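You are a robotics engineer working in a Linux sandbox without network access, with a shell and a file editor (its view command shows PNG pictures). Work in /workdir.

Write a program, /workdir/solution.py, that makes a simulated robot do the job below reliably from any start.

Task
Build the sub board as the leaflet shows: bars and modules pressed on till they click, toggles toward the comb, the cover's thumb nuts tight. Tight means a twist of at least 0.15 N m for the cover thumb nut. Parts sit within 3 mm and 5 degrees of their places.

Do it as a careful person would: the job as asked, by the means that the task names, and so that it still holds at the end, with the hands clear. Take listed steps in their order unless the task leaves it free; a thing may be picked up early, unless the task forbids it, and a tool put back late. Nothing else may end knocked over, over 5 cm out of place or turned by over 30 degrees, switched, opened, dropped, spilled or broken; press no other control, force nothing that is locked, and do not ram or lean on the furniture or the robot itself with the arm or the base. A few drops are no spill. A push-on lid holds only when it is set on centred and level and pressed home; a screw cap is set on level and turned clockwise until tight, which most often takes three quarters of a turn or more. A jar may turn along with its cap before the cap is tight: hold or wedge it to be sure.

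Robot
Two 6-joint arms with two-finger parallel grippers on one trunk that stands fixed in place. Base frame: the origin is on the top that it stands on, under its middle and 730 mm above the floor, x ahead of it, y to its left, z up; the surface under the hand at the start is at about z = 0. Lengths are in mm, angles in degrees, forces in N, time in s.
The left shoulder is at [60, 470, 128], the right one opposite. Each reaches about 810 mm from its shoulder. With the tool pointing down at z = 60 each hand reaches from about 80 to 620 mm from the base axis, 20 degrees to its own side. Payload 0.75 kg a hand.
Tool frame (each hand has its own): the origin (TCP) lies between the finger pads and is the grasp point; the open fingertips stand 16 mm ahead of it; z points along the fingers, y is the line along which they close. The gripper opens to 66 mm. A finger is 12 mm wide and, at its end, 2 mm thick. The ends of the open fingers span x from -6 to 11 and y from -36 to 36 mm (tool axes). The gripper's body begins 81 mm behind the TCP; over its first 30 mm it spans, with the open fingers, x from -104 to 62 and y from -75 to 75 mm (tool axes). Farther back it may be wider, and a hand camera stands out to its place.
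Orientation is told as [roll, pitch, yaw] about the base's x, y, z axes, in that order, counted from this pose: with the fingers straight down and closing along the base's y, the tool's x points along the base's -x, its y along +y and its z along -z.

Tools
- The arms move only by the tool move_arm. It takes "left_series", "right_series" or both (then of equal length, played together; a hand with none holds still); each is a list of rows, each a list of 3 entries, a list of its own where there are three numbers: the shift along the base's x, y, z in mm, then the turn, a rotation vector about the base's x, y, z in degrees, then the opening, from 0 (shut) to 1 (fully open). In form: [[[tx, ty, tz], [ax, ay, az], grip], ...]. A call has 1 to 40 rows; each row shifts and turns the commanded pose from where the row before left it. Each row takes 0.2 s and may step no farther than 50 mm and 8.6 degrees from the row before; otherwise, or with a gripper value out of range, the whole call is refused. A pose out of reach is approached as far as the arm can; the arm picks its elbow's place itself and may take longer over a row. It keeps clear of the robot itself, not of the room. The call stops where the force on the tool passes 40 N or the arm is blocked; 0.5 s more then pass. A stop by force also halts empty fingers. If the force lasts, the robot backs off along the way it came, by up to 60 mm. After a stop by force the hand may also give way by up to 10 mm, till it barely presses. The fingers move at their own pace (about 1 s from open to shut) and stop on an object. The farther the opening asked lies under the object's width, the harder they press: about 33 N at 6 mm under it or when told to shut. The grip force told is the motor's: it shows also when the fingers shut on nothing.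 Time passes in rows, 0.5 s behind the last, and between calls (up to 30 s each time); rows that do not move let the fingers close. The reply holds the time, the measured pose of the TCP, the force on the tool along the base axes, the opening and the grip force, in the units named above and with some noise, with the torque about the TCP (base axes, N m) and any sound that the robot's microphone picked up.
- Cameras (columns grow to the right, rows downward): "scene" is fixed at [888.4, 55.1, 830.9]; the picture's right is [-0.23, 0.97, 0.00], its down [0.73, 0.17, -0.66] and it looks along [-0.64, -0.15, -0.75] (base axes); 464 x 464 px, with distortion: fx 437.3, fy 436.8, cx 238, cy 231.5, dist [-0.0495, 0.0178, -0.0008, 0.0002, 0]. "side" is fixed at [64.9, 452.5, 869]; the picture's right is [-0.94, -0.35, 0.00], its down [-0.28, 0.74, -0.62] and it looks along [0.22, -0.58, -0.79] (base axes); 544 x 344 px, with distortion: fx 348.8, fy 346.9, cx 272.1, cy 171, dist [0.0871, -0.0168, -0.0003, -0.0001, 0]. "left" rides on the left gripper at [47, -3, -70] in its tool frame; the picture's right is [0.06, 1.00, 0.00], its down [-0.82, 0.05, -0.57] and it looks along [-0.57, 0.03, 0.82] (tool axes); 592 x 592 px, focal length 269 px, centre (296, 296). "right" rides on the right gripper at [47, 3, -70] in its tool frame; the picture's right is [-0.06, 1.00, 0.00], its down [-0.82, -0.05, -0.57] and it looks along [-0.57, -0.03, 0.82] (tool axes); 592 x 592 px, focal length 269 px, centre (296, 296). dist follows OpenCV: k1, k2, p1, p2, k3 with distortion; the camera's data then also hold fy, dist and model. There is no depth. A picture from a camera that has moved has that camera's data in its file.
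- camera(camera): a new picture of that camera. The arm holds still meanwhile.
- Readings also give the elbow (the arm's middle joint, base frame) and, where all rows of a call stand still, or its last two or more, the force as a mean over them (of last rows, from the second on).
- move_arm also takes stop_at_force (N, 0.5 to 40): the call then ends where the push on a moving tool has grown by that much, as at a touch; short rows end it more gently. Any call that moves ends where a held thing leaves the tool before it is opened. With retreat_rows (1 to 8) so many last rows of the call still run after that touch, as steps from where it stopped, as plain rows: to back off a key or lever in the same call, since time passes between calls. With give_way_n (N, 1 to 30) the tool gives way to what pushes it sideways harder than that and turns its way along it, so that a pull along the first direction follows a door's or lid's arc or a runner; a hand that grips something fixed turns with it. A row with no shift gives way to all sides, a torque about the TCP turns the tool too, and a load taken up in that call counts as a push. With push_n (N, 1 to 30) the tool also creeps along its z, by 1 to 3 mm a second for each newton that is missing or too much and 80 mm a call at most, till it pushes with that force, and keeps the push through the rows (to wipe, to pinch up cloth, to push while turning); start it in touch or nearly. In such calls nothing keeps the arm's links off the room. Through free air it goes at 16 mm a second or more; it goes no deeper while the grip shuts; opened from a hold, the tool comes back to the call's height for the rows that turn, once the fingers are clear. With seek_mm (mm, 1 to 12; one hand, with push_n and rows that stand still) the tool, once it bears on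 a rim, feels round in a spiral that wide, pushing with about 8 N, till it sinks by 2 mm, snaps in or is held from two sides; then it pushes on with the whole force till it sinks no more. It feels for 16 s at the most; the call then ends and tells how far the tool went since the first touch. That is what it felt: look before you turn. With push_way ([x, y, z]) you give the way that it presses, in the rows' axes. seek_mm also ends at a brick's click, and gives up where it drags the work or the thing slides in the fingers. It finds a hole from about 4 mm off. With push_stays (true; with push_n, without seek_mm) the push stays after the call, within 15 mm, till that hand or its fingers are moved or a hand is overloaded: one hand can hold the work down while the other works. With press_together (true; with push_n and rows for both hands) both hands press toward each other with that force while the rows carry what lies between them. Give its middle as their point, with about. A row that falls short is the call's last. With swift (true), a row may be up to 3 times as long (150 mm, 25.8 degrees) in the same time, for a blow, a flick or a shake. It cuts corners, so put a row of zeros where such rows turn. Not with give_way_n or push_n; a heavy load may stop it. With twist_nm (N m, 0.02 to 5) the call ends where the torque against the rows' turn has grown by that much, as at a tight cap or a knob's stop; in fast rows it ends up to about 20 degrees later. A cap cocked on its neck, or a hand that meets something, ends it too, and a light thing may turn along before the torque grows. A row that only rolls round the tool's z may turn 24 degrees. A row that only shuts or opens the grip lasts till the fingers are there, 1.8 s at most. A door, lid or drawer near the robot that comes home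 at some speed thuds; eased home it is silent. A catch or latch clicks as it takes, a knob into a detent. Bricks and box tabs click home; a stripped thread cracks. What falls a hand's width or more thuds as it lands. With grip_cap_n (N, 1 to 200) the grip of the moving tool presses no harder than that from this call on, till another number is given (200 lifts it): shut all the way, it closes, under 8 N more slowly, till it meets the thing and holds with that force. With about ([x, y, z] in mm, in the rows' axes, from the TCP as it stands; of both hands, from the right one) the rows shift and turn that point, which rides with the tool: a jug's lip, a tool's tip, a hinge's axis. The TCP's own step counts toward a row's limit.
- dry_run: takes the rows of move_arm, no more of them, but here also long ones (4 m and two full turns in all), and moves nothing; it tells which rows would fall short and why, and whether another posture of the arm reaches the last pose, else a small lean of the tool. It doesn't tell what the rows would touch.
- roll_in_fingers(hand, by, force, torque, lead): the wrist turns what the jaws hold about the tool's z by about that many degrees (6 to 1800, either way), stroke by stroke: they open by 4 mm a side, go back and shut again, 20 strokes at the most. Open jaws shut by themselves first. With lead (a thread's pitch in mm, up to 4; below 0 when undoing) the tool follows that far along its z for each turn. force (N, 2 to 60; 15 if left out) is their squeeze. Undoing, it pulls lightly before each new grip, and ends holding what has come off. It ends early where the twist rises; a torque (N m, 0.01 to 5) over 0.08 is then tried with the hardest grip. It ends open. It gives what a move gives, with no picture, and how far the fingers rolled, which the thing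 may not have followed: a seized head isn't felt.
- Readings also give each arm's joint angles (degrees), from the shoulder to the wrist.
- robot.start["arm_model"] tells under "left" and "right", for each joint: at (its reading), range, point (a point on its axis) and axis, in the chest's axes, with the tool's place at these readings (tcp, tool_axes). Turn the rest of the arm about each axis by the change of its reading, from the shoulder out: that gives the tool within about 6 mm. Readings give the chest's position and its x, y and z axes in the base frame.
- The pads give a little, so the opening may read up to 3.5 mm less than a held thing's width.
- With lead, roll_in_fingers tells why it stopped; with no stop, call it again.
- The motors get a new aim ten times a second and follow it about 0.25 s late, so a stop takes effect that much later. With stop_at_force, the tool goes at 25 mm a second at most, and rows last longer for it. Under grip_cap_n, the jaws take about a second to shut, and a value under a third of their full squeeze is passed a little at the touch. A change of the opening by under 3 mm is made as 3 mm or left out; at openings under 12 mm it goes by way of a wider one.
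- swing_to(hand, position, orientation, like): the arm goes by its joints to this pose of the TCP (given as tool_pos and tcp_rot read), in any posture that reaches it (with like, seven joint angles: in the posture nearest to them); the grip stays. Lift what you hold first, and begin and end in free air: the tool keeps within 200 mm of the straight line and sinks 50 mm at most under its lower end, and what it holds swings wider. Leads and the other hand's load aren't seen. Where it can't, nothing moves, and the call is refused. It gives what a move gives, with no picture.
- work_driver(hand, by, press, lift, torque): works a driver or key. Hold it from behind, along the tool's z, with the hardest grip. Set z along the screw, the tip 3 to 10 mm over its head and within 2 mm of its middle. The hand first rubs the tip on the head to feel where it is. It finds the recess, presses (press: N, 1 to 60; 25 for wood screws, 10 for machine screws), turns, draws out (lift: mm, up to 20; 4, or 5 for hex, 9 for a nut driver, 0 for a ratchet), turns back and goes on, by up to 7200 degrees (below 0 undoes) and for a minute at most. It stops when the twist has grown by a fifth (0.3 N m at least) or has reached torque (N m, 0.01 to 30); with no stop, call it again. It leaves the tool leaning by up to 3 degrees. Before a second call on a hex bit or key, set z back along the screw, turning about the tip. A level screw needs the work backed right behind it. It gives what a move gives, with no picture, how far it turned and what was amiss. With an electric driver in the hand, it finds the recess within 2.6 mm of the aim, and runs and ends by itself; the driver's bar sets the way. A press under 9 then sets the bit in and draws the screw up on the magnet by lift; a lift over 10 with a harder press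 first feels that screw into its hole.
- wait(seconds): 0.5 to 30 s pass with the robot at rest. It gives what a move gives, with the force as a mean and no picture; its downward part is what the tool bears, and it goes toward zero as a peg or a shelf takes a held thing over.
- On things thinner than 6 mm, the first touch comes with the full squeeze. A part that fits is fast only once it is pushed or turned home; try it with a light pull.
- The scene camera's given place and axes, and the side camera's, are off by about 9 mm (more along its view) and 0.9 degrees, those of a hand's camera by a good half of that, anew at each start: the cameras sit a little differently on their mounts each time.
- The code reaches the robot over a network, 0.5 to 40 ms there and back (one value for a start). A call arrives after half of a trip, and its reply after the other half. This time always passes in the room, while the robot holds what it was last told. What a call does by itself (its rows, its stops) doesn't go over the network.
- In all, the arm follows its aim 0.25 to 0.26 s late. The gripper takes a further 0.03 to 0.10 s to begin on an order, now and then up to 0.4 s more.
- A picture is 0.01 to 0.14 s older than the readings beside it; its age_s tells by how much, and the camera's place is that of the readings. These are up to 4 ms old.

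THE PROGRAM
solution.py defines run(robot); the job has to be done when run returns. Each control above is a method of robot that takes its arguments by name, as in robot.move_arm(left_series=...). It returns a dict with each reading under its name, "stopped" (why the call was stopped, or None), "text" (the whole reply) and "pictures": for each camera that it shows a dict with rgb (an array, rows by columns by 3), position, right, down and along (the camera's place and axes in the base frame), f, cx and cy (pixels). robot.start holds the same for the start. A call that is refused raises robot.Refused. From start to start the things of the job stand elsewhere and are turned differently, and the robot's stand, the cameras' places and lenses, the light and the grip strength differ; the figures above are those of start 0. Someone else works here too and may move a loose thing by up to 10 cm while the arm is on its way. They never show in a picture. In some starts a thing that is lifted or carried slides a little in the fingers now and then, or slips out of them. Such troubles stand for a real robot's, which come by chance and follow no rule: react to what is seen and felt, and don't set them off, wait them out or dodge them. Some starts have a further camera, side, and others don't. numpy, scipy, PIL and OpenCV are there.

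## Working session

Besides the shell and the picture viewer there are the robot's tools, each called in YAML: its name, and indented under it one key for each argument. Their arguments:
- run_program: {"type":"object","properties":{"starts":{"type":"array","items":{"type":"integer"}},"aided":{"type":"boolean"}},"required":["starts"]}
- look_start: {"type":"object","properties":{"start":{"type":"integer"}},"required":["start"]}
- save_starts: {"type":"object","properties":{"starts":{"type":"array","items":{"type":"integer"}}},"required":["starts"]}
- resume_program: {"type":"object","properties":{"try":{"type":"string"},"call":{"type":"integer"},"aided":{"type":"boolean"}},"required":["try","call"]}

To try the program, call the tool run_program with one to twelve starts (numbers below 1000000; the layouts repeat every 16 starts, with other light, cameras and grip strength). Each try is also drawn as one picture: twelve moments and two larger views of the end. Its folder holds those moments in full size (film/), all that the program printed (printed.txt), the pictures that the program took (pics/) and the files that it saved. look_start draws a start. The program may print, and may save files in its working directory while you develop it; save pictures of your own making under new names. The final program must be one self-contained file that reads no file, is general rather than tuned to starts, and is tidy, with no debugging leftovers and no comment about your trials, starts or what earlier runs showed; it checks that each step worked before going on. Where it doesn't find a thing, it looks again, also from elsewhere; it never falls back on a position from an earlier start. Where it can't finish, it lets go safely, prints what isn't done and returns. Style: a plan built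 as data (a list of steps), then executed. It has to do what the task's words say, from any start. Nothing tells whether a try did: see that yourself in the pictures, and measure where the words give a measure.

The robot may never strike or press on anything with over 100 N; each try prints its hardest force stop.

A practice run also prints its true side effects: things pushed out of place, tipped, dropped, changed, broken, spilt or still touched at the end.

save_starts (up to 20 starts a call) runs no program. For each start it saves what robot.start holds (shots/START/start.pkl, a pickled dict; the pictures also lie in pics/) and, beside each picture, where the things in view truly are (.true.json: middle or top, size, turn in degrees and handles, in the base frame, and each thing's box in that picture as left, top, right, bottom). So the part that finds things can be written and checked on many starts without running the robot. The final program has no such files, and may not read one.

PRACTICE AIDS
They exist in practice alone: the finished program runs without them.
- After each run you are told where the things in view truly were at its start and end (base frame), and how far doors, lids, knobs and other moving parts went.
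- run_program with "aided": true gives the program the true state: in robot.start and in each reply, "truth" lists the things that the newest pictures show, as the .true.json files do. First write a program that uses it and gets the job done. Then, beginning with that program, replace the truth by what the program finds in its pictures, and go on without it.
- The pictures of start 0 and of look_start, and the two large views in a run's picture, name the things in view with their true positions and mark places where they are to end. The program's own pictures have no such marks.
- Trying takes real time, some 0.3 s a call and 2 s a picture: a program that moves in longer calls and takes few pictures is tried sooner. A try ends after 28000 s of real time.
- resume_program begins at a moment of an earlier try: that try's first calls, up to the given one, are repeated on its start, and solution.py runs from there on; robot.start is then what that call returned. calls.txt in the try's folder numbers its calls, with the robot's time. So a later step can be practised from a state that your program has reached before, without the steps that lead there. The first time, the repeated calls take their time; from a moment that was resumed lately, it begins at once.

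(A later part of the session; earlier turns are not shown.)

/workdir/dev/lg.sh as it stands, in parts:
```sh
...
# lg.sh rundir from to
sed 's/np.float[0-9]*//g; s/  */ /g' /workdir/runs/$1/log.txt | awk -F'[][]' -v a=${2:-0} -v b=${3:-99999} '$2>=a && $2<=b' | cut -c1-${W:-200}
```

run_program:
  starts: [2002,2005,2007,2010,2013,2015,2009,2012,2011,2006]

```text
start 2002: the program ran to its end; ended at 1630 s after 1082 calls; force stops 0; side effects: none; picture: runs/025_start2002/film.png
truly, at the start (base frame, mm): comb busbar middle [426.0, -163.0, 30.0], turned -90.0 degrees; cable entry middle [236.0, -300.0, 27.0], turned 117.0 degrees; cable entry middle [181.0, -571.0, 12.0], turned 158.0 degrees; cable entry middle [215.0, -516.0, 27.0], turned -159.0 degrees; sub board cover middle [408.0, -423.0, 43.0], turned -90.0 degrees; main switch middle [491.0, 135.0, 33.0], turned -45.0 degrees; earth leakage breaker middle [408.0, 62.0, 55.0], turned -90.0 degrees; twenty five amp breaker middle [263.0, 102.0, 55.0], turned -90.0 degrees; twenty amp breaker middle [263.0, 227.0, 55.0], turned -90.0 degrees; twenty amp breaker middle [263.0, 37.0, 55.0], turned -90.0 degrees; ten amp breaker middle [408.0, 222.0, 55.0], turned -90.0 degrees; six amp breaker middle [263.0, 165.0, 55.0], turned -90.0 degrees; blank module middle [448.0, -13.0, 51.0], turned -90.0 degrees; earth bar middle [483.0, -206.0, 28.0], turned -90.0 degrees; neutral bar middle [483.0, -120.0, 28.0], turned -90.0 degrees; cover thumb nut middle [135.0, -244.0, 9.0], turned 1.0 degrees
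truly, at the end (base frame, mm): comb busbar middle [242.0, -162.0, 74.0], turned -90.0 degrees; cable entry middle [377.0, -88.0, 37.0], turned 90.0 degrees; cable entry middle [377.0, -198.0, 37.0], turned 90.0 degrees; cable entry middle [376.0, -143.0, 38.0], turned -90.0 degrees; sub board cover middle [286.0, -143.0, 76.0], turned -90.0 degrees; main switch middle [287.0, -71.0, 62.0], turned -90.0 degrees; earth leakage breaker middle [287.0, -107.0, 62.0], turned -90.0 degrees; twenty five amp breaker middle [287.0, -134.0, 62.0], turned -90.0 degrees; twenty amp breaker middle [288.0, -170.0, 62.0], turned -90.0 degrees; twenty amp breaker middle [287.0, -152.0, 62.0], turned -90.0 degrees; ten amp breaker middle [287.0, -188.0, 62.0], turned -90.0 degrees; six amp breaker middle [287.0, -206.0, 62.0], turned -90.0 degrees; blank module middle [287.0, -224.0, 58.0], turned 90.0 degrees; earth bar middle [348.0, -100.0, 34.0], turned -90.0 degrees; neutral bar middle [348.0, -186.0, 34.0], turned -90.0 degrees; cover thumb nut middle [353.0, -243.0, 100.0], turned 13.0 degrees

start 2005: the program ran to its end; ended at 1875 s after 1246 calls; force stops 0; side effects: none; picture: runs/025_start2005/film.png
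truly, at the start (base frame, mm): comb busbar middle [427.0, -113.0, 30.0], turned -90.0 degrees; cable entry middle [269.0, -310.0, 27.0], turned -157.0 degrees; cable entry middle [148.0, -289.0, 12.0], turned -178.0 degrees; cable entry middle [165.0, -386.0, 12.0], turned 105.0 degrees; sub board cover middle [433.0, -410.0, 43.0], turned 179.0 degrees; main switch middle [487.0, 202.0, 33.0], turned -1.0 degrees; earth leakage breaker middle [408.0, 112.0, 55.0], turned -90.0 degrees; twenty five amp breaker middle [263.0, 152.0, 55.0], turned -90.0 degrees; twenty amp breaker middle [263.0, 277.0, 55.0], turned -90.0 degrees; twenty amp breaker middle [263.0, 87.0, 55.0], turned -90.0 degrees; ten amp breaker middle [408.0, 272.0, 55.0], turned -90.0 degrees; six amp breaker middle [263.0, 215.0, 55.0], turned -90.0 degrees; blank module middle [448.0, 37.0, 51.0], turned -90.0 degrees; earth bar middle [351.0, -286.0, 22.0], turned -16.0 degrees; neutral bar middle [442.0, -280.0, 22.0], turned -2.0 degrees; cover thumb nut middle [220.0, -247.0, 24.0], turned 176.0 degrees
truly, at the end (base frame, mm): comb busbar middle [243.0, -110.0, 74.0], turned -90.0 degrees; cable entry middle [376.0, -38.0, 37.0], turned -90.0 degrees; cable entry middle [376.0, -93.0, 38.0], turned -90.0 degrees; cable entry middle [376.0, -148.0, 37.0], turned -90.0 degrees; sub board cover middle [286.0, -92.0, 76.0], turned -90.0 degrees; main switch middle [287.0, -20.0, 62.0], turned -90.0 degrees; earth leakage breaker middle [287.0, -56.0, 62.0], turned -90.0 degrees; twenty five amp breaker middle [287.0, -83.0, 62.0], turned -90.0 degrees; twenty amp breaker middle [287.0, -101.0, 62.0], turned -90.0 degrees; twenty amp breaker middle [287.0, -119.0, 62.0], turned -90.0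 degrees; ten amp breaker middle [287.0, -137.0, 62.0], turned -90.0 degrees; six amp breaker middle [288.0, -155.0, 62.0], turned -90.0 degrees; blank module middle [287.0, -174.0, 58.0], turned -90.0 degrees; earth bar middle [348.0, -49.0, 34.0], turned 90.0 degrees; cover thumb nut middle [221.0, 7.0, 98.0], turned 113.0 degrees; cover thumb nut middle [353.0, -192.0, 100.0], turned 171.0 degrees

start 2007: the program ran to its end; ended at 2288 s after 1487 calls; force stops 0; side effects: none; picture: runs/025_start2007/film.png
truly, at the start (base frame, mm): comb busbar middle [427.0, -113.0, 30.0], turned -90.0 degrees; cable entry middle [153.0, -161.0, 12.0], turned -73.0 degrees; cable entry middle [149.0, -305.0, 12.0], turned 61.0 degrees; cable entry middle [173.0, -404.0, 20.0], turned 7.0 degrees; sub board cover middle [408.0, -373.0, 43.0], turned -90.0 degrees; main switch middle [408.0, 197.0, 55.0], turned -90.0 degrees; earth leakage breaker middle [479.0, 111.0, 33.0], turned 34.0 degrees; twenty five amp breaker middle [263.0, 152.0, 55.0], turned -90.0 degrees; twenty amp breaker middle [263.0, 277.0, 55.0], turned -90.0 degrees; twenty amp breaker middle [263.0, 87.0, 55.0], turned -90.0 degrees; ten amp breaker middle [408.0, 272.0, 55.0], turned -90.0 degrees; six amp breaker middle [263.0, 215.0, 55.0], turned -90.0 degrees; blank module middle [448.0, 37.0, 51.0], turned -90.0 degrees; earth bar middle [460.0, -192.0, 22.0], turned -92.0 degrees; neutral bar middle [502.0, -22.0, 22.0], turned -87.0 degrees; cover thumb nut middle [243.0, -305.0, 24.0], turned 92.0 degrees
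truly, at the end (base frame, mm): comb busbar middle [242.0, -110.0, 73.0], turned -90.0 degrees; cable entry middle [377.0, -38.0, 37.0], turned 90.0 degrees; cable entry middle [376.0, -93.0, 38.0], turned -90.0 degrees; cable entry middle [376.0, -148.0, 37.0], turned 90.0 degrees; sub board cover middle [288.0, -92.0, 76.0], turned -90.0 degrees; main switch middle [287.0, -21.0, 62.0], turned -90.0 degrees; earth leakage breaker middle [287.0, -57.0, 62.0], turned -90.0 degrees; twenty five amp breaker middle [287.0, -84.0, 62.0], turned -90.0 degrees; twenty amp breaker middle [287.0, -102.0, 62.0], turned -90.0 degrees; twenty amp breaker middle [288.0, -120.0, 62.0], turned -90.0 degrees; ten amp breaker middle [287.0, -138.0, 62.0], turned -90.0 degrees; six amp breaker middle [287.0, -156.0, 62.0], turned -90.0 degrees; blank module middle [287.0, -174.0, 58.0], turned -90.0 degrees; earth bar middle [348.0, -50.0, 34.0], turned -90.0 degrees; cover thumb nut middle [353.0, -193.0, 100.0], turned 88.0 degrees; cover thumb nut middle [221.0, 7.0, 98.0], turned 40.0 degrees

start 2010: the program ran to its end; ended at 2090 s after 1368 calls; force stops 0; side effects: none; picture: runs/025_start2010/film.png
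truly, at the start (base frame, mm): comb busbar middle [426.0, -130.0, 22.0], turned 97.0 degrees; cable entry middle [127.0, -164.0, 12.0], turned 62.0 degrees; cable entry middle [132.0, -330.0, 12.0], turned -137.0 degrees; cable entry middle [228.0, -435.0, 27.0], turned -144.0 degrees; sub board cover middle [408.0, -323.0, 43.0], turned -90.0 degrees; main switch middle [339.0, 212.0, 55.0], turned 0.0 degrees; earth leakage breaker middle [474.0, 163.0, 33.0], turned 83.0 degrees; twenty five amp breaker middle [263.0, 202.0, 55.0], turned -90.0 degrees; twenty amp breaker middle [263.0, 327.0, 55.0], turned -90.0 degrees; twenty amp breaker middle [263.0, 137.0, 55.0], turned -90.0 degrees; ten amp breaker middle [408.0, 322.0, 55.0], turned -90.0 degrees; six amp breaker middle [263.0, 265.0, 55.0], turned -90.0 degrees; blank module middle [448.0, 87.0, 51.0], turned -90.0 degrees; earth bar middle [483.0, -106.0, 28.0], turned -90.0 degrees; neutral bar middle [417.0, -16.0, 22.0], turned -115.0 degrees; cover thumb nut middle [163.0, -249.0, 9.0], turned 10.0 degrees
truly, at the end (base frame, mm): comb busbar middle [242.0, -61.0, 74.0], turned -90.0 degrees; cable entry middle [377.0, 12.0, 37.0], turned 90.0 degrees; cable entry middle [376.0, -97.0, 37.0], turned 90.0 degrees; cable entry middle [377.0, -43.0, 38.0], turned -90.0 degrees; sub board cover middle [287.0, -42.0, 76.0], turned -90.0 degrees; main switch middle [288.0, 29.0, 62.0], turned -90.0 degrees; earth leakage breaker middle [288.0, -6.0, 62.0], turned -90.0 degrees; twenty five amp breaker middle [288.0, -33.0, 62.0], turned -90.0 degrees; twenty amp breaker middle [288.0, -69.0, 62.0], turned -90.0 degrees; twenty amp breaker middle [288.0, -51.0, 62.0], turned -90.0 degrees; ten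 amp breaker middle [287.0, -87.0, 62.0], turned -90.0 degrees; six amp breaker middle [288.0, -105.0, 62.0], turned -90.0 degrees; blank module middle [288.0, -123.0, 58.0], turned -90.0 degrees; earth bar middle [348.0, 1.0, 34.0], turned -90.0 degrees; neutral bar middle [348.0, -85.0, 34.0], turned 90.0 degrees; cover thumb nut middle [221.0, 58.0, 98.0], turned 35.0 degrees

start 2013: the program ran to its end; ended at 2070 s after 1404 calls; force stops 0; side effects: none; picture: runs/025_start2013/film.png
truly, at the start (base frame, mm): comb busbar middle [413.0, -103.0, 23.0], turned 102.0 degrees; cable entry middle [142.0, -302.0, 12.0], turned 63.0 degrees; cable entry middle [159.0, -174.0, 12.0], turned 11.0 degrees; cable entry middle [231.0, -336.0, 27.0], turned -147.0 degrees; sub board cover middle [408.0, -323.0, 43.0], turned -90.0 degrees; main switch middle [408.0, 247.0, 55.0], turned -90.0 degrees; earth leakage breaker middle [408.0, 162.0, 55.0], turned -90.0 degrees; twenty five amp breaker middle [263.0, 202.0, 55.0], turned -90.0 degrees; twenty amp breaker middle [263.0, 327.0, 55.0], turned -90.0 degrees; twenty amp breaker middle [263.0, 137.0, 55.0], turned -90.0 degrees; ten amp breaker middle [408.0, 322.0, 55.0], turned -90.0 degrees; six amp breaker middle [263.0, 265.0, 55.0], turned -90.0 degrees; blank module middle [448.0, 87.0, 51.0], turned -90.0 degrees; earth bar middle [485.0, -127.0, 22.0], turned 99.0 degrees; neutral bar middle [483.0, -32.0, 22.0], turned 66.0 degrees; cover thumb nut middle [283.0, -204.0, 24.0], turned 175.0 degrees
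truly, at the end (base frame, mm): comb busbar middle [243.0, -61.0, 74.0], turned -90.0 degrees; cable entry middle [376.0, -97.0, 37.0], turned 90.0 degrees; cable entry middle [377.0, -42.0, 38.0], turned 90.0 degrees; cable entry middle [376.0, 13.0, 37.0], turned -90.0 degrees; sub board cover middle [287.0, -42.0, 76.0], turned -91.0 degrees; main switch middle [287.0, 30.0, 62.0], turned -90.0 degrees; earth leakage breaker middle [288.0, -6.0, 62.0], turned -90.0 degrees; twenty five amp breaker middle [287.0, -33.0, 62.0], turned -90.0 degrees; twenty amp breaker middle [288.0, -69.0, 62.0], turned -90.0 degrees; twenty amp breaker middle [288.0, -51.0, 62.0], turned -90.0 degrees; ten amp breaker middle [288.0, -87.0, 62.0], turned -90.0 degrees; six amp breaker middle [288.0, -105.0, 62.0], turned -90.0 degrees; blank module middle [288.0, -123.0, 58.0], turned -90.0 degrees; earth bar middle [348.0, 1.0, 34.0], turned 90.0 degrees; neutral bar middle [348.0, -85.0, 34.0], turned -90.0 degrees; cover thumb nut middle [221.0, 57.0, 98.0], turned 132.0 degrees

start 2015: the program ran to its end; ended at 2015 s after 1304 calls; force stops 0; side effects: none; picture: runs/025_start2015/film.png
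truly, at the start (base frame, mm): comb busbar middle [426.0, -113.0, 30.0], turned -90.0 degrees; cable entry middle [155.0, -316.0, 12.0], turned 91.0 degrees; cable entry middle [158.0, -180.0, 12.0], turned -96.0 degrees; cable entry middle [187.0, -385.0, 27.0], turned -56.0 degrees; sub board cover middle [408.0, -373.0, 43.0], turned -90.0 degrees; main switch middle [476.0, 184.0, 33.0], turned 15.0 degrees; earth leakage breaker middle [408.0, 112.0, 55.0], turned -90.0 degrees; twenty five amp breaker middle [263.0, 152.0, 55.0], turned -90.0 degrees; twenty amp breaker middle [263.0, 277.0, 55.0], turned -90.0 degrees; twenty amp breaker middle [263.0, 87.0, 55.0], turned -90.0 degrees; ten amp breaker middle [408.0, 272.0, 55.0], turned -90.0 degrees; six amp breaker middle [263.0, 215.0, 55.0], turned -90.0 degrees; blank module middle [448.0, 37.0, 51.0], turned -90.0 degrees; earth bar middle [483.0, -156.0, 28.0], turned -90.0 degrees; neutral bar middle [438.0, -11.0, 22.0], turned 176.0 degrees; cover thumb nut middle [203.0, -530.0, 12.0], turned -6.0 degrees
truly, at the end (base frame, mm): comb busbar middle [243.0, -112.0, 73.0], turned -90.0 degrees; cable entry middle [376.0, -38.0, 37.0], turned 90.0 degrees; cable entry middle [376.0, -93.0, 38.0], turned -90.0 degrees; cable entry middle [376.0, -147.0, 37.0], turned -90.0 degrees; sub board cover middle [287.0, -94.0, 76.0], turned -90.0 degrees; main switch middle [287.0, -21.0, 62.0], turned -90.0 degrees; earth leakage breaker middle [287.0, -57.0, 62.0], turned -90.0 degrees; twenty five amp breaker middle [287.0, -84.0, 62.0], turned -90.0 degrees; twenty amp breaker middle [287.0, -120.0, 62.0], turned -90.0 degrees; twenty amp breaker middle [287.0, -102.0, 62.0], turned -90.0 degrees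; ten amp breaker middle [288.0, -138.0, 62.0], turned -90.0 degrees; six amp breaker middle [287.0, -156.0, 62.0], turned -90.0 degrees; blank module middle [287.0, -174.0, 58.0], turned -90.0 degrees; earth bar middle [348.0, -50.0, 34.0], turned -90.0 degrees; neutral bar middle [348.0, -136.0, 34.0], turned -90.0 degrees; cover thumb nut middle [353.0, -193.0, 100.0], turned 146.0 degrees

start 2009: the program ran to its end; ended at 1978 s after 1303 calls; force stops 0; side effects: none; picture: runs/025_start2009/film.png
truly, at the start (base frame, mm): comb busbar middle [427.0, -113.0, 30.0], turned -90.0 degrees; cable entry middle [158.0, -272.0, 12.0], turned 57.0 degrees; cable entry middle [165.0, -361.0, 6.0], turned 115.0 degrees; cable entry middle [264.0, -449.0, 27.0], turned -34.0 degrees; sub board cover middle [441.0, -431.0, 41.0], turned 179.0 degrees; main switch middle [492.0, 185.0, 33.0], turned -11.0 degrees; earth leakage breaker middle [408.0, 112.0, 55.0], turned -90.0 degrees; twenty five amp breaker middle [263.0, 152.0, 55.0], turned -90.0 degrees; twenty amp breaker middle [263.0, 277.0, 55.0], turned -90.0 degrees; twenty amp breaker middle [263.0, 87.0, 55.0], turned -90.0 degrees; ten amp breaker middle [408.0, 272.0, 55.0], turned -90.0 degrees; six amp breaker middle [263.0, 215.0, 55.0], turned -90.0 degrees; blank module middle [448.0, 37.0, 51.0], turned -90.0 degrees; earth bar middle [442.0, -287.0, 22.0], turned -35.0 degrees; neutral bar middle [449.0, -20.0, 22.0], turned 148.0 degrees; cover thumb nut middle [221.0, -271.0, 24.0], turned 127.0 degrees
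truly, at the end (base frame, mm): comb busbar middle [243.0, -111.0, 74.0], turned -90.0 degrees; cable entry middle [376.0, -38.0, 37.0], turned 90.0 degrees; cable entry middle [376.0, -93.0, 38.0], turned -90.0 degrees; cable entry middle [376.0, -148.0, 37.0], turned 90.0 degrees; sub board cover middle [287.0, -93.0, 76.0], turned -91.0 degrees; main switch middle [287.0, -21.0, 62.0], turned -90.0 degrees; earth leakage breaker middle [287.0, -57.0, 62.0], turned -90.0 degrees; twenty five amp breaker middle [287.0, -84.0, 62.0], turned -90.0 degrees; twenty amp breaker middle [287.0, -120.0, 62.0], turned -90.0 degrees; twenty amp breaker middle [287.0, -102.0, 62.0], turned -90.0 degrees; ten amp breaker middle [287.0, -138.0, 62.0], turned -90.0 degrees; six amp breaker middle [287.0, -156.0, 62.0], turned -90.0 degrees; blank module middle [287.0, -174.0, 58.0], turned -90.0 degrees; earth bar middle [348.0, -50.0, 34.0], turned 90.0 degrees; neutral bar middle [348.0, -136.0, 34.0], turned -90.0 degrees; cover thumb nut middle [221.0, 7.0, 98.0], turned 54.0 degrees

start 2012: the program ran to its end; ended at 1903 s after 1259 calls; force stops 0; side effects: none; picture: runs/025_start2012/film.png
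truly, at the start (base frame, mm): comb busbar middle [412.0, -69.0, 22.0], turned 91.0 degrees; cable entry middle [220.0, -248.0, 27.0], turned -127.0 degrees; cable entry middle [286.0, -383.0, 27.0], turned -29.0 degrees; cable entry middle [238.0, -403.0, 27.0], turned -67.0 degrees; sub board cover middle [463.0, -438.0, 40.0], turned -168.0 degrees; main switch middle [408.0, 197.0, 55.0], turned -90.0 degrees; earth leakage breaker middle [408.0, 112.0, 55.0], turned -90.0 degrees; twenty five amp breaker middle [263.0, 152.0, 55.0], turned -90.0 degrees; twenty amp breaker middle [263.0, 277.0, 55.0], turned -90.0 degrees; twenty amp breaker middle [263.0, 87.0, 55.0], turned -90.0 degrees; ten amp breaker middle [408.0, 272.0, 55.0], turned -90.0 degrees; six amp breaker middle [263.0, 215.0, 55.0], turned -90.0 degrees; blank module middle [448.0, 37.0, 51.0], turned -90.0 degrees; earth bar middle [483.0, -156.0, 28.0], turned -90.0 degrees; neutral bar middle [440.0, -274.0, 22.0], turned -22.0 degrees; cover thumb nut middle [141.0, -358.0, 9.0], turned -73.0 degrees
truly, at the end (base frame, mm): comb busbar middle [242.0, -112.0, 74.0], turned -90.0 degrees; cable entry middle [376.0, -38.0, 37.0], turned -90.0 degrees; cable entry middle [376.0, -93.0, 38.0], turned 90.0 degrees; cable entry middle [376.0, -148.0, 37.0], turned 90.0 degrees; sub board cover middle [287.0, -93.0, 76.0], turned -90.0 degrees; main switch middle [287.0, -21.0, 62.0], turned -90.0 degrees; earth leakage breaker middle [287.0, -57.0, 62.0], turned -90.0 degrees; twenty five amp breaker middle [287.0, -84.0, 62.0], turned -90.0 degrees; twenty amp breaker middle [287.0, -102.0, 62.0], turned -90.0 degrees; twenty amp breaker middle [287.0, -120.0, 62.0], turned -90.0 degrees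; ten amp breaker middle [287.0, -138.0, 62.0], turned -90.0 degrees; six amp breaker middle [287.0, -156.0, 62.0], turned -90.0 degrees; blank module middle [287.0, -174.0, 58.0], turned -90.0 degrees; earth bar middle [348.0, -50.0, 34.0], turned -90.0 degrees; neutral bar middle [348.0, -136.0, 34.0], turned 90.0 degrees; cover thumb nut middle [221.0, 7.0, 98.0], turned -97.0 degrees

start 2011: the program ran to its end; ended at 2047 s after 1314 calls; force stops 0; side effects: none; picture: runs/025_start2011/film.png
truly, at the start (base frame, mm): comb busbar middle [427.0, -63.0, 30.0], turned -90.0 degrees; cable entry middle [161.0, -294.0, 6.0], turned -104.0 degrees; cable entry middle [233.0, -475.0, 20.0], turned 85.0 degrees; cable entry middle [190.0, -398.0, 27.0], turned -123.0 degrees; sub board cover middle [408.0, -323.0, 43.0], turned -90.0 degrees; main switch middle [502.0, 242.0, 33.0], turned 5.0 degrees; earth leakage breaker middle [408.0, 162.0, 55.0], turned -90.0 degrees; twenty five amp breaker middle [263.0, 202.0, 55.0], turned -90.0 degrees; twenty amp breaker middle [263.0, 327.0, 55.0], turned -90.0 degrees; twenty amp breaker middle [263.0, 137.0, 55.0], turned -90.0 degrees; ten amp breaker middle [408.0, 322.0, 55.0], turned -90.0 degrees; six amp breaker middle [263.0, 265.0, 55.0], turned -90.0 degrees; blank module middle [448.0, 87.0, 51.0], turned -90.0 degrees; earth bar middle [490.0, -43.0, 22.0], turned 85.0 degrees; neutral bar middle [462.0, 49.0, 22.0], turned 5.0 degrees; cover thumb nut middle [261.0, -205.0, 24.0], turned -28.0 degrees
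truly, at the end (base frame, mm): comb busbar middle [243.0, -61.0, 74.0], turned -90.0 degrees; cable entry middle [376.0, -43.0, 38.0], turned 90.0 degrees; cable entry middle [376.0, -98.0, 37.0], turned -90.0 degrees; cable entry middle [376.0, 12.0, 37.0], turned 90.0 degrees; sub board cover middle [286.0, -42.0, 76.0], turned -90.0 degrees; main switch middle [287.0, 28.0, 62.0], turned -90.0 degrees; earth leakage breaker middle [287.0, -7.0, 62.0], turned -90.0 degrees; twenty five amp breaker middle [287.0, -34.0, 62.0], turned -90.0 degrees; twenty amp breaker middle [288.0, -70.0, 62.0], turned -90.0 degrees; twenty amp breaker middle [287.0, -52.0, 62.0], turned -90.0 degrees; ten amp breaker middle [287.0, -88.0, 62.0], turned -90.0 degrees; six amp breaker middle [287.0, -106.0, 62.0], turned -90.0 degrees; blank module middle [287.0, -124.0, 58.0], turned -90.0 degrees; earth bar middle [348.0, 0.0, 34.0], turned 90.0 degrees; cover thumb nut middle [221.0, 57.0, 98.0], turned -42.0 degrees; cover thumb nut middle [353.0, -143.0, 100.0], turned -53.0 degrees

start 2006: the program ran to its end; ended at 1864 s after 1234 calls; force stops 0; side effects: none; picture: runs/025_start2006/film.png
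truly, at the start (base frame, mm): comb busbar middle [465.0, -110.0, 22.0], turned -86.0 degrees; cable entry middle [152.0, -198.0, 12.0], turned -130.0 degrees; cable entry middle [162.0, -268.0, 12.0], turned -86.0 degrees; cable entry middle [198.0, -408.0, 27.0], turned -52.0 degrees; sub board cover middle [444.0, -428.0, 43.0], turned -3.0 degrees; main switch middle [475.0, 185.0, 33.0], turned 53.0 degrees; earth leakage breaker middle [408.0, 112.0, 55.0], turned -90.0 degrees; twenty five amp breaker middle [263.0, 152.0, 55.0], turned -90.0 degrees; twenty amp breaker middle [263.0, 277.0, 55.0], turned -90.0 degrees; twenty amp breaker middle [263.0, 87.0, 55.0], turned -90.0 degrees; ten amp breaker middle [408.0, 272.0, 55.0], turned -90.0 degrees; six amp breaker middle [263.0, 215.0, 55.0], turned -90.0 degrees; blank module middle [448.0, 37.0, 51.0], turned -90.0 degrees; earth bar middle [441.0, -208.0, 22.0], turned -31.0 degrees; neutral bar middle [472.0, -13.0, 22.0], turned 33.0 degrees; cover thumb nut middle [274.0, -271.0, 24.0], turned 4.0 degrees
truly, at the end (base frame, mm): comb busbar middle [243.0, -111.0, 74.0], turned -90.0 degrees; cable entry middle [376.0, -39.0, 37.0], turned -90.0 degrees; cable entry middle [376.0, -93.0, 38.0], turned -90.0 degrees; cable entry middle [376.0, -148.0, 37.0], turned 90.0 degrees; sub board cover middle [286.0, -92.0, 76.0], turned 90.0 degrees; main switch middle [287.0, -21.0, 62.0], turned -90.0 degrees; earth leakage breaker middle [287.0, -57.0, 62.0], turned -90.0 degrees; twenty five amp breaker middle [287.0, -84.0, 62.0], turned -90.0 degrees; twenty amp breaker middle [287.0, -102.0, 62.0], turned -90.0 degrees; twenty amp breaker middle [287.0, -120.0, 62.0], turned -90.0 degrees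; ten amp breaker middle [287.0, -138.0, 62.0], turned -90.0 degrees; six amp breaker middle [287.0, -156.0, 62.0], turned -90.0 degrees; blank module middle [287.0, -174.0, 58.0], turned -90.0 degrees; earth bar middle [348.0, -50.0, 34.0], turned 90.0 degrees; neutral bar middle [348.0, -136.0, 34.0], turned 90.0 degrees; cover thumb nut middle [221.0, 7.0, 98.0], turned 6.0 degrees
```

```bash
cd /workdir/dev; cp -r src src_old25; cat sm.py | head -30; for d in ../runs/025_*; do echo "== $(basename $d) printed: $(cat $d/printed.txt | head -3)"; grep -E "MISHAP|drag |seek|NOT LOC|SAID|local search|SURVEY|TAKEN|DETOUR" $d/log.txt | sed 's/np.float[0-9]*//g; s/  */ /g' | cut -c1-110 | head -24; done
```

```text
# sm.py run... : one line per step
import sys,re
for d in sys.argv[1:]:
    print('==',d); last=0; c={}
    for l in open(f'/workdir/runs/{d}/log.txt'):
        l=re.sub(r'\s+',' ',re.sub(r'np.float\d*','',l)); m=re.match(r'\[(\d+)\] ?(\S+)',l)
        if not m: continue
        k=m[2]; c[k]=c.get(k,0)+1
        if k=='RESULT': res=l[l.index('RESULT')+7:]
        if k=='CHECKPOINT' and 'survey' not in l:
            n=int(m[1]); res=re.sub(r'\.0\b','',res)
            tr=re.findall(r'\((?:\[)?(-?\d+), (-?\d+), (-?\d+)\]?, (-?\d+), (\d+)\)',res)
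            print('%4d L%d s%d w%d M%d k%d'%(n-last,c.get('LEG',0),c.get('lined',0),c.get('wiggled',0),c.get('MISHAP',0),c.get('stroke',0)),res[:res.rindex(' [(')] if ' [(' in res else res,' '.join(','.join(t) for t in tr)); last=n; c={}
== 025_start2002 printed: 
[22] SURVEY missing []
[34] in hand cable entry 1 0.62 0.82 [ 0.76 0.08 0.86 -0.01 -0.02 0.04] [ 0.29 0.08 2.58 0.02 0.19 -0.02] TAKE
[202] in hand main switch 0.46 0.78 [ 0.83 -0.01 0.52 -0.01 0.13 0.16] [0.95 0.07 1.71 0.11 2.58 0.15] TAKEN
[238] in hand main switch 0.45 0.66 [ 0.95 0.58 1.3 -0.08 -0.12 -0.01] [ 0.52 -0.01 4.75 0.04 0.57 0.16] TAKEN
[575] in hand blank module 0.68 0.75 [-0.09 -0.34 0.19 0.12 0.19 0.08] [ 0.12 -0.53 0.31 0.39 0.79 0.19] TAKEN
[607] in hand comb busbar 0.35 0.50 [-0.19 0.07 0.42 -0.05 0.05 0.18] [-0.71 -0.23 2.37 0.43 1.09 0.43] TAKEN
[647] in hand sub board cover 0.47 0.60 [-0.59 -0.13 0.72 0.26 -0.13 0.3 ] [-0.28 -1.13 -0.87 1.85 -0.05 0.65]
== 025_start2005 printed: 
[22] SURVEY missing ['cover thumb nut 0']
[247] in hand neutral bar 0.38 0.56 [ 0.74 -0.25 -0.3 -0.16 -0.07 -0.04] [ 2.59 -0.1 0.1 -0.54 3.33 0.29] TAKE
[746] NOT LOCATED
[752] NOT LOCATED
[992] seek cover thumb nut 0 240 -290 [('cover thumb nut 0', array([ 266.84, -425.33, 23.13]))]
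[1203] SAID ['stopped in row 3 (right hand): the held thing left the tool; the commanded pose is now the measu
== 025_start2006 printed: 
[22] SURVEY missing ['cover thumb nut 0']
[34] in hand cable entry 0 0.73 0.80 [ 0.78 0.02 0.67 -0.01 -0.01 0.09] [ 0.63 -0.05 1.03 -0.01 -0.2 0.39] TAK
[70] in hand cable entry 2 0.63 0.72 [ 0.14 -0. -0.39 0.02 0.02 -0. ] [ 0.81 -0.03 -1.23 0.15 0.59 0.03] TAKEN
[85] SAID ["right hand out of reach, approached as far as the arm can: row 3 (row 3: the arm would meet the ro
[86] MISHAP cable entry the fingers did not get hold of it
[98] in hand cable entry 1 0.72 0.80 [ 0.01 -0.08 -0.06 -0.2 -0.07 0.27] [ 0.14 0.03 -0.48 -0.91 -0.38 0.98] T
[143] in hand earth bar 0.57 0.63 [ 0.85 -0.08 -0.42 -0.21 -0.48 -0.08] [ 0.9 0.04 -0.56 -0.54 -0.79 -0.21] TA
[164] in hand earth bar 0.55 0.75 [ 0.41 0.32 0.21 0.17 -0.09 0.07] [-1.18 0.46 0.83 0.63 -1.7 0.79] TAKEN
[274] SAID ['stopped in row 7 (left hand): the held thing left the tool; the commanded pose is now the measure
[275] MISHAP main switch it slipped from the fingers
[280] seek main switch 461.77 163.51 [('main switch', array([471.24, 174.3 , 32.32]))]
[435] in hand twenty five amp breaker 0.26 0.69 [ 0.69 -0.2 0.78 0.05 0.11 0.03] [ 1.69 -0.24 6.46 0.17 1.04 0
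[605] in hand ten amp breaker 0.62 0.70 [-0.93 -0.28 -0.13 0.2 -0.5 -0.03] [-1.66 -0.44 -0.4 0.33 -1.35 -0.09]
[695] in hand blank module 0.67 0.74 [-0.17 -0.25 0.31 0.04 0.26 0.08] [-0.01 -0.39 0.74 0.24 0.83 0.19] TAKEN
[762] in hand sub board cover 0.21 0.57 [-0.37 0.09 -0.35 0.25 -0.03 0.19] [ 0.02 1.63 10.74 -1.65 -0.34 0.27]
[992] seek cover thumb nut 0 240 -290 [('cover thumb nut 0', array([ 285.71, -448.86, 27.59]))]
== 025_start2007 printed: 
[22] SURVEY missing ['cable entry 0']
[103] in hand cable entry 1 0.55 0.66 [ 0.31 -0.08 -0.49 -0.05 0.03 0.17] [ 0.74 -0.11 -1.42 -0.07 -0.16 0.48]
[123] seek cable entry 0 240 -290 []
[127] seek cable entry 0 220 -490 []
[131] seek cable entry 0 150 -330 [('cable entry 0', array([ 171.83, -403.84, 22.77]))]
[139] SAID ["right hand out of reach, approached as far as the arm can: row 3 (row 3: the arm would meet the r
[140] MISHAP cable entry the fingers did not get hold of it
[149] SAID ["right hand out of reach, approached as far as the arm can: row 4 (row 4: the arm would meet the r
[150] MISHAP cable entry the fingers did not get hold of it
[156] drag cable entry 0 [ 178.43 -401.87 50.66] 30.00 [ 0. 30. 0.] [13.6]
[174] MISHAP cable entry there is no way to take hold of it
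[179] seek cable entry 0 172.45 -405.28 [('cable entry 0', array([ 175.48, -388.02, 16.32]))]
[183] drag cable entry 0 [ 180.91 -383.7 37.03] 30.00 [ 0. 30. 0.] [25.41]
[201] MISHAP cable entry there is no way to take hold of it
[206] seek cable entry 0 175.48 -388.02 [('cable entry 0', array([ 174.85, -387.15, 15.52]))]
[214] SAID ["right hand out of reach, approached as far as the arm can: row 2 (row 2: the arm would meet the r
[215] MISHAP cable entry the fingers did not get hold of it
[221] drag cable entry 0 [ 180.6 -383.03 36.06] 30.00 [ 0. 30. 0.] [25.52]
[238] MISHAP cable entry there is no way to take hold of it
[243] seek cable entry 0 174.96 -386.70 [('cable entry 0', array([ 165.81, -398.02, 6.12]))]
[247] drag cable entry 0 [ 170.17 -394.08 25.24] 30.00 [ 7.76 28.98 0. ] [10.44]
[261] MISHAP cable entry there is no way to take hold of it
[266] seek cable entry 0 165.81 -398.02 [('cable entry 0', array([ 172.16, -375.49, 5.54]))]
[313] in hand cable entry 0 0.46 0.61 [-0.1 -0.06 -0.02 -0.06 -0.02 0.12] [-0.53 0.34 0.2 -1.76 -2.39 1.05] TA
== 025_start2009 printed: 
[21] SURVEY missing ['cable entry 0']
[48] in hand cable entry 1 0.66 0.74 [-0.37 0.06 -0.74 0.02 -0.06 0.07] [-0.21 0.03 -1.35 0.26 -0.83 0.25] TAK
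[104] in hand cable entry 2 0.65 0.73 [ 0.07 0.08 -0.34 -0.11 0.03 0.13] [ 0.45 0.23 -0.82 -0.53 0.69 0.26] TA
[124] seek cable entry 0 240 -290 []
[128] seek cable entry 0 220 -490 [('cable entry 0', array([ 263.97, -449.27, 26.04]))]
[166] NOT LOCATED
[723] in hand blank module 0.63 0.69 [ 0.16 -0.42 -0.65 0.19 0.17 0.1 ] [ 0.35 -0.6 -0.95 0.41 0.37 0.18] TAKE
[771] in hand comb busbar 0.49 0.60 [-0.81 -0.22 0.16 -0.04 -0.02 -0.09] [-1.51 -0.11 0.4 -0.73 -1.58 -0.15] T
[782] NOT LOCATED
[788] NOT LOCATED
[788] in hand sub board cover 0.31 0.54 [-0.02 -0.27 0.17 0.09 0.01 -0.24] [-0.21 -0.46 -0.8 0.85 -1.54 0.08] 
[802] in hand sub board cover 0.48 0.60 [-0.17 -0.24 0.57 0.18 -0.27 0.08] [-0.72 -0.81 -0.22 1.34 -0.13 0.35]
[1244] SAID ['stopped in row 3 (right hand): the held thing left the tool; the commanded pose is now the measu
== 025_start2010 printed: 
[22] SURVEY missing []
[84] in hand cable entry 2 0.62 0.70 [ 0.19 0.04 -0.1 -0.14 0.04 0.16] [ 0.42 0.17 -0.31 -0.73 0.64 0.73] TAKE
[337] in hand earth leakage breaker 0.60 0.72 [-0.16 0.15 -0.41 -0.13 -0.27 -0.07] [-1.91 0.25 -0.47 -0.22 -1.
[628] in hand blank module 0.65 0.74 [-0.63 -0.25 0.25 0.06 0.21 0.11] [-0.61 -0.41 0.89 0.24 0.69 0.25] TAKEN
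[665] in hand comb busbar 0.42 0.56 [-0.62 -0.02 0.04 -0.06 0.03 0.1 ] [-0.69 -0.06 1.63 0.16 1.58 -0.07] TAKE
[705] in hand sub board cover 0.46 0.59 [-0.41 -0.26 0.62 0.34 -0.35 0. ] [-0.58 -1.08 -0.39 1.81 -0.36 0.2 ] 
[977] in hand cover thumb nut 0 0.05 0.65 [ 0.27 -0.02 0.11 -0.01 -0.01 -0. ] [-1.03 -0.22 -3.58 -0.01 -0.01 -
[1097] MISHAP cover thumb nut it does not sit in its place
[1101] local search ((0.8020052), (0.7960431884141421), array([ 324.73, -246.19, 23.27]))
[1113] in hand cover thumb nut 0 0.71 0.80 [ 0.55 -0.05 -0.2 -0. -0.01 -0. ] [ 1.42 0.04 -1.53 0. 0.01 0. ] TA
== 025_start2011 printed: 
[22] SURVEY missing []
[128] drag cable entry 0 [ 236.38 -530.43 48.14] 30.00 [30. 0. 0.] [58.86]
[145] MISHAP cable entry there is no way to take hold of it
[150] seek cable entry 0 231.42 -525.52 [('cable entry 0', array([ 247.62, -522.97, 16.01]))]
[160] in hand cable entry 0 0.34 0.60 [ 0.81 -0.18 0.3 -0.05 -0.03 0.05] [-1.22 -0.31 3.34 -5.92 1.5 2.03] TAK
[311] in hand neutral bar 0.53 0.71 [ 0.12 -0.07 0.23 -0.07 0. -0.08] [ 0.46 -0.04 0.5 -0.54 1.94 0.16] TAKEN
[376] in hand main switch 0.70 0.76 [-0.17 -0.96 -0.07 -0. -0.01 -0.88] [-0.22 -1.11 -0.03 -0.38 -0.07 -1.2 ] 
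[785] in hand blank module 0.64 0.75 [-0.4 -0.21 0.71 0.04 0.01 0. ] [-0.39 -0.29 1.46 0.07 0.94 0.08] TAKEN
[865] in hand sub board cover 0.48 0.59 [-0.88 -0.11 0.26 0.18 -0.38 0.35] [-0.87 -0.81 -0.72 0.93 -0.29 0.3 ]
[1091] in hand cover thumb nut 0 0.73 0.81 [-0.04 0.09 0.44 0. -0. 0. ] [-0.45 0.06 1.24 0.01 -0.01 0. ] TAKEN
== 025_start2012 printed: 
[22] SURVEY missing ['cable entry 0']
[61] in hand cable entry 1 0.62 0.74 [ 0.26 -0.03 -0.13 0. 0.1 0.13] [ 0.72 0.14 -0.75 -0.37 0.83 0.73] TAKEN
[82] seek cable entry 0 240 -290 [('cable entry 0', array([ 238.22, -403.22, 26.12]))]
[153] NOT LOCATED
[290] in hand earth leakage breaker 0.61 0.68 [-1.01 -0.18 -2.11 0.24 -0.58 0.15] [-1.19 -0.36 -2.62 0.38 -0.9
[597] in hand blank module 0.71 0.78 [-0.38 -0.57 0.13 0.26 0.18 0.09] [-0.28 -0.88 0.45 0.7 0.64 0.14] TAKEN
[655] in hand comb busbar 0.41 0.53 [-0.17 -0.04 -0.14 -0.01 -0.27 0.16] [-0.49 -0.23 -0.22 -0.79 -1.74 -0.11]
[662] in hand comb busbar 0.64 0.71 [-0.21 0.02 0.41 -0.02 -0.01 0.03] [-0.18 0.23 0.53 0.73 0.19 0.31] TAKEN
[673] NOT LOCATED
[690] in hand sub board cover 0.50 0.60 [-0.93 -0.27 0.34 0.37 -0.27 0.32] [-0.9 -0.87 -0.62 1.47 -0.31 0.48] 
[899] SAID ["right hand out of reach, approached as far as the arm can: row 14 (row 14: the arm would meet the
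[900] SAID ["right hand out of reach, approached as far as the arm can: row 9 (row 9: the arm would meet the r
[901] SAID ["right hand out of reach, approached as far as the arm can: row 11 (row 11: the arm would meet the
[901] MISHAP cover thumb nut the way is blocked
[906] SAID ["right hand out of reach, approached as far as the arm can: row 14 (row 14: the arm would meet the
[907] SAID ["right hand out of reach, approached as far as the arm can: row 9 (row 9: the arm would meet the r
[908] SAID ["right hand out of reach, approached as far as the arm can: row 10 (row 10: the arm would meet the
[908] MISHAP cover thumb nut the way is blocked
[914] drag cover thumb nut 0 [ 178.66 -413.56 29.82] 30.00 [ 0. 30. 0.] [7.52]
[932] MISHAP cover thumb nut there is no way to take hold of it
[937] seek cover thumb nut 0 171.46 -411.85 [('cover thumb nut 0', array([ 171.29, -403.94, 10.29]))]
[941] SAID ["right hand out of reach, approached as far as the arm can: row 14 (row 14: the arm would meet the
[942] SAID ["right hand out of reach, approached as far as the arm can: row 9 (row 9: the arm would meet the r
[943] SAID ["right hand out of reach, approached as far as the arm can: row 11 (row 11: the arm would meet the
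== 025_start2013 printed: 
[22] SURVEY missing []
[32] in hand cable entry 2 0.62 0.71 [ 0.33 -0.12 0.69 -0.02 -0.01 0.12] [-0.2 -0.25 1.58 0.11 -0.43 0.4 ] TAK
[113] in hand cable entry 0 0.41 0.56 [ 0.74 0.07 0.28 -0.03 -0.03 0.03] [-0.62 0.42 3.75 0.23 0.13 0.27] TAKE
[115] in hand cable entry 0 0.43 0.56 [ 0.21 -0.4 -0.35 -0.05 0.03 -0.08] [ 1.31 -0.42 -1.85 -0.23 1.34 -0.07]
[370] SAID ['stopped in row 6 (right hand): the held thing left the tool; the commanded pose is now the measur
[371] MISHAP twenty five amp breaker it slipped from the fingers
[376] seek twenty five amp breaker 124.73 -80.34 [('twenty five amp breaker', array([ 79.36, -93.55, 38.46]))]
[657] in hand blank module 0.76 0.83 [-0.75 0.13 -1.43 -0.03 0.3 -0.06] [-0.57 0.14 -2.11 -0.06 0.3 -0.11] TAK
[675] in hand blank module 0.54 0.63 [-0.54 0. 0.59 -0.02 0.05 -0.05] [-0.56 -0.17 1.36 0.22 1.01 -0.22] TAKEN
[705] MISHAP comb busbar the fingers did not get hold of it
[717] MISHAP comb busbar the fingers did not get hold of it
[728] NOT LOCATED
[747] in hand comb busbar 0.45 0.58 [-0.49 -0.16 -0.77 0.12 -0.11 -0.13] [-0.89 -0.13 -0.96 0.34 -2.71 -0.42] 
[1286] SAID ['stopped in row 1 (right hand): the held thing left the tool; the commanded pose is now the measu
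[1305] SAID ['stopped in row 3 (right hand): the held thing left the tool; the commanded pose is now the measu
[1362] SAID ['stopped in row 3 (right hand): the held thing left the tool; the commanded pose is now the measu
== 025_start2015 printed: 
[22] SURVEY missing ['cover thumb nut 0']
[63] in hand cable entry 2 0.43 0.56 [ 0.11 0.13 0.2 -0.07 0.02 0.03] [-0.65 0.36 1.54 0.59 0.09 0.05] TAKEN
[65] in hand cable entry 2 0.56 0.64 [ 0.62 -0.31 0.15 -0.09 0.02 0.01] [ 0.83 -0.3 0.09 -0.63 0.54 0.03] TAKE
[99] in hand cable entry 1 0.53 0.67 [ 0.78 0.13 0.46 0.01 -0.02 0.02] [ 0.12 -0.07 2.72 0.01 0.47 0. ] TAKEN
[158] SAID ['stopped in row 8 (right hand): the held thing left the tool; the commanded pose is now the measur
[159] MISHAP neutral bar it slipped from the fingers
[164] seek neutral bar 412.85 -8.27 [('neutral bar', array([431.23, -12.17, 22.43]))]
[270] NOT LOCATED
[543] in hand second twenty amp breaker 0.59 0.74 [-0.75 -0.13 0.1 0.07 -0.24 -0.07] [-2.37 -0.48 -0.07 0.4 -1
[579] SAID ['stopped in row 6 (right hand): the held thing left the tool; the commanded pose is now the measur
[580] MISHAP ten amp breaker it slipped from the fingers
[585] seek ten amp breaker 123.43 -78.06 [('ten amp breaker', array([123.12, -81.67, 39.44]))]
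[649] in hand six amp breaker 0.56 0.71 [ 0.39 -0.28 2.32 0.19 0.02 0.08] [ 0.46 -0.29 3.6 0.23 0.76 0.28] TAK
[734] in hand comb busbar 0.32 0.46 [-0.1 -0.14 0.42 -0.01 0.04 -0.09] [-0.16 0.22 1.52 -0.35 1.93 0.46] TAKEN
[982] seek cover thumb nut 0 240 -290 []
[986] seek cover thumb nut 0 220 -490 []
[990] seek cover thumb nut 0 150 -330 []
[994] seek cover thumb nut 0 150 -130 []
[998] seek cover thumb nut 0 440 -200 []
[1002] seek cover thumb nut 0 440 -20 []
[1006] seek cover thumb nut 0 400 -440 []
[1011] seek cover thumb nut 0 450 180 []
[1015] seek cover thumb nut 0 300 200 []
[1019] seek cover thumb nut 0 140 120 []
```

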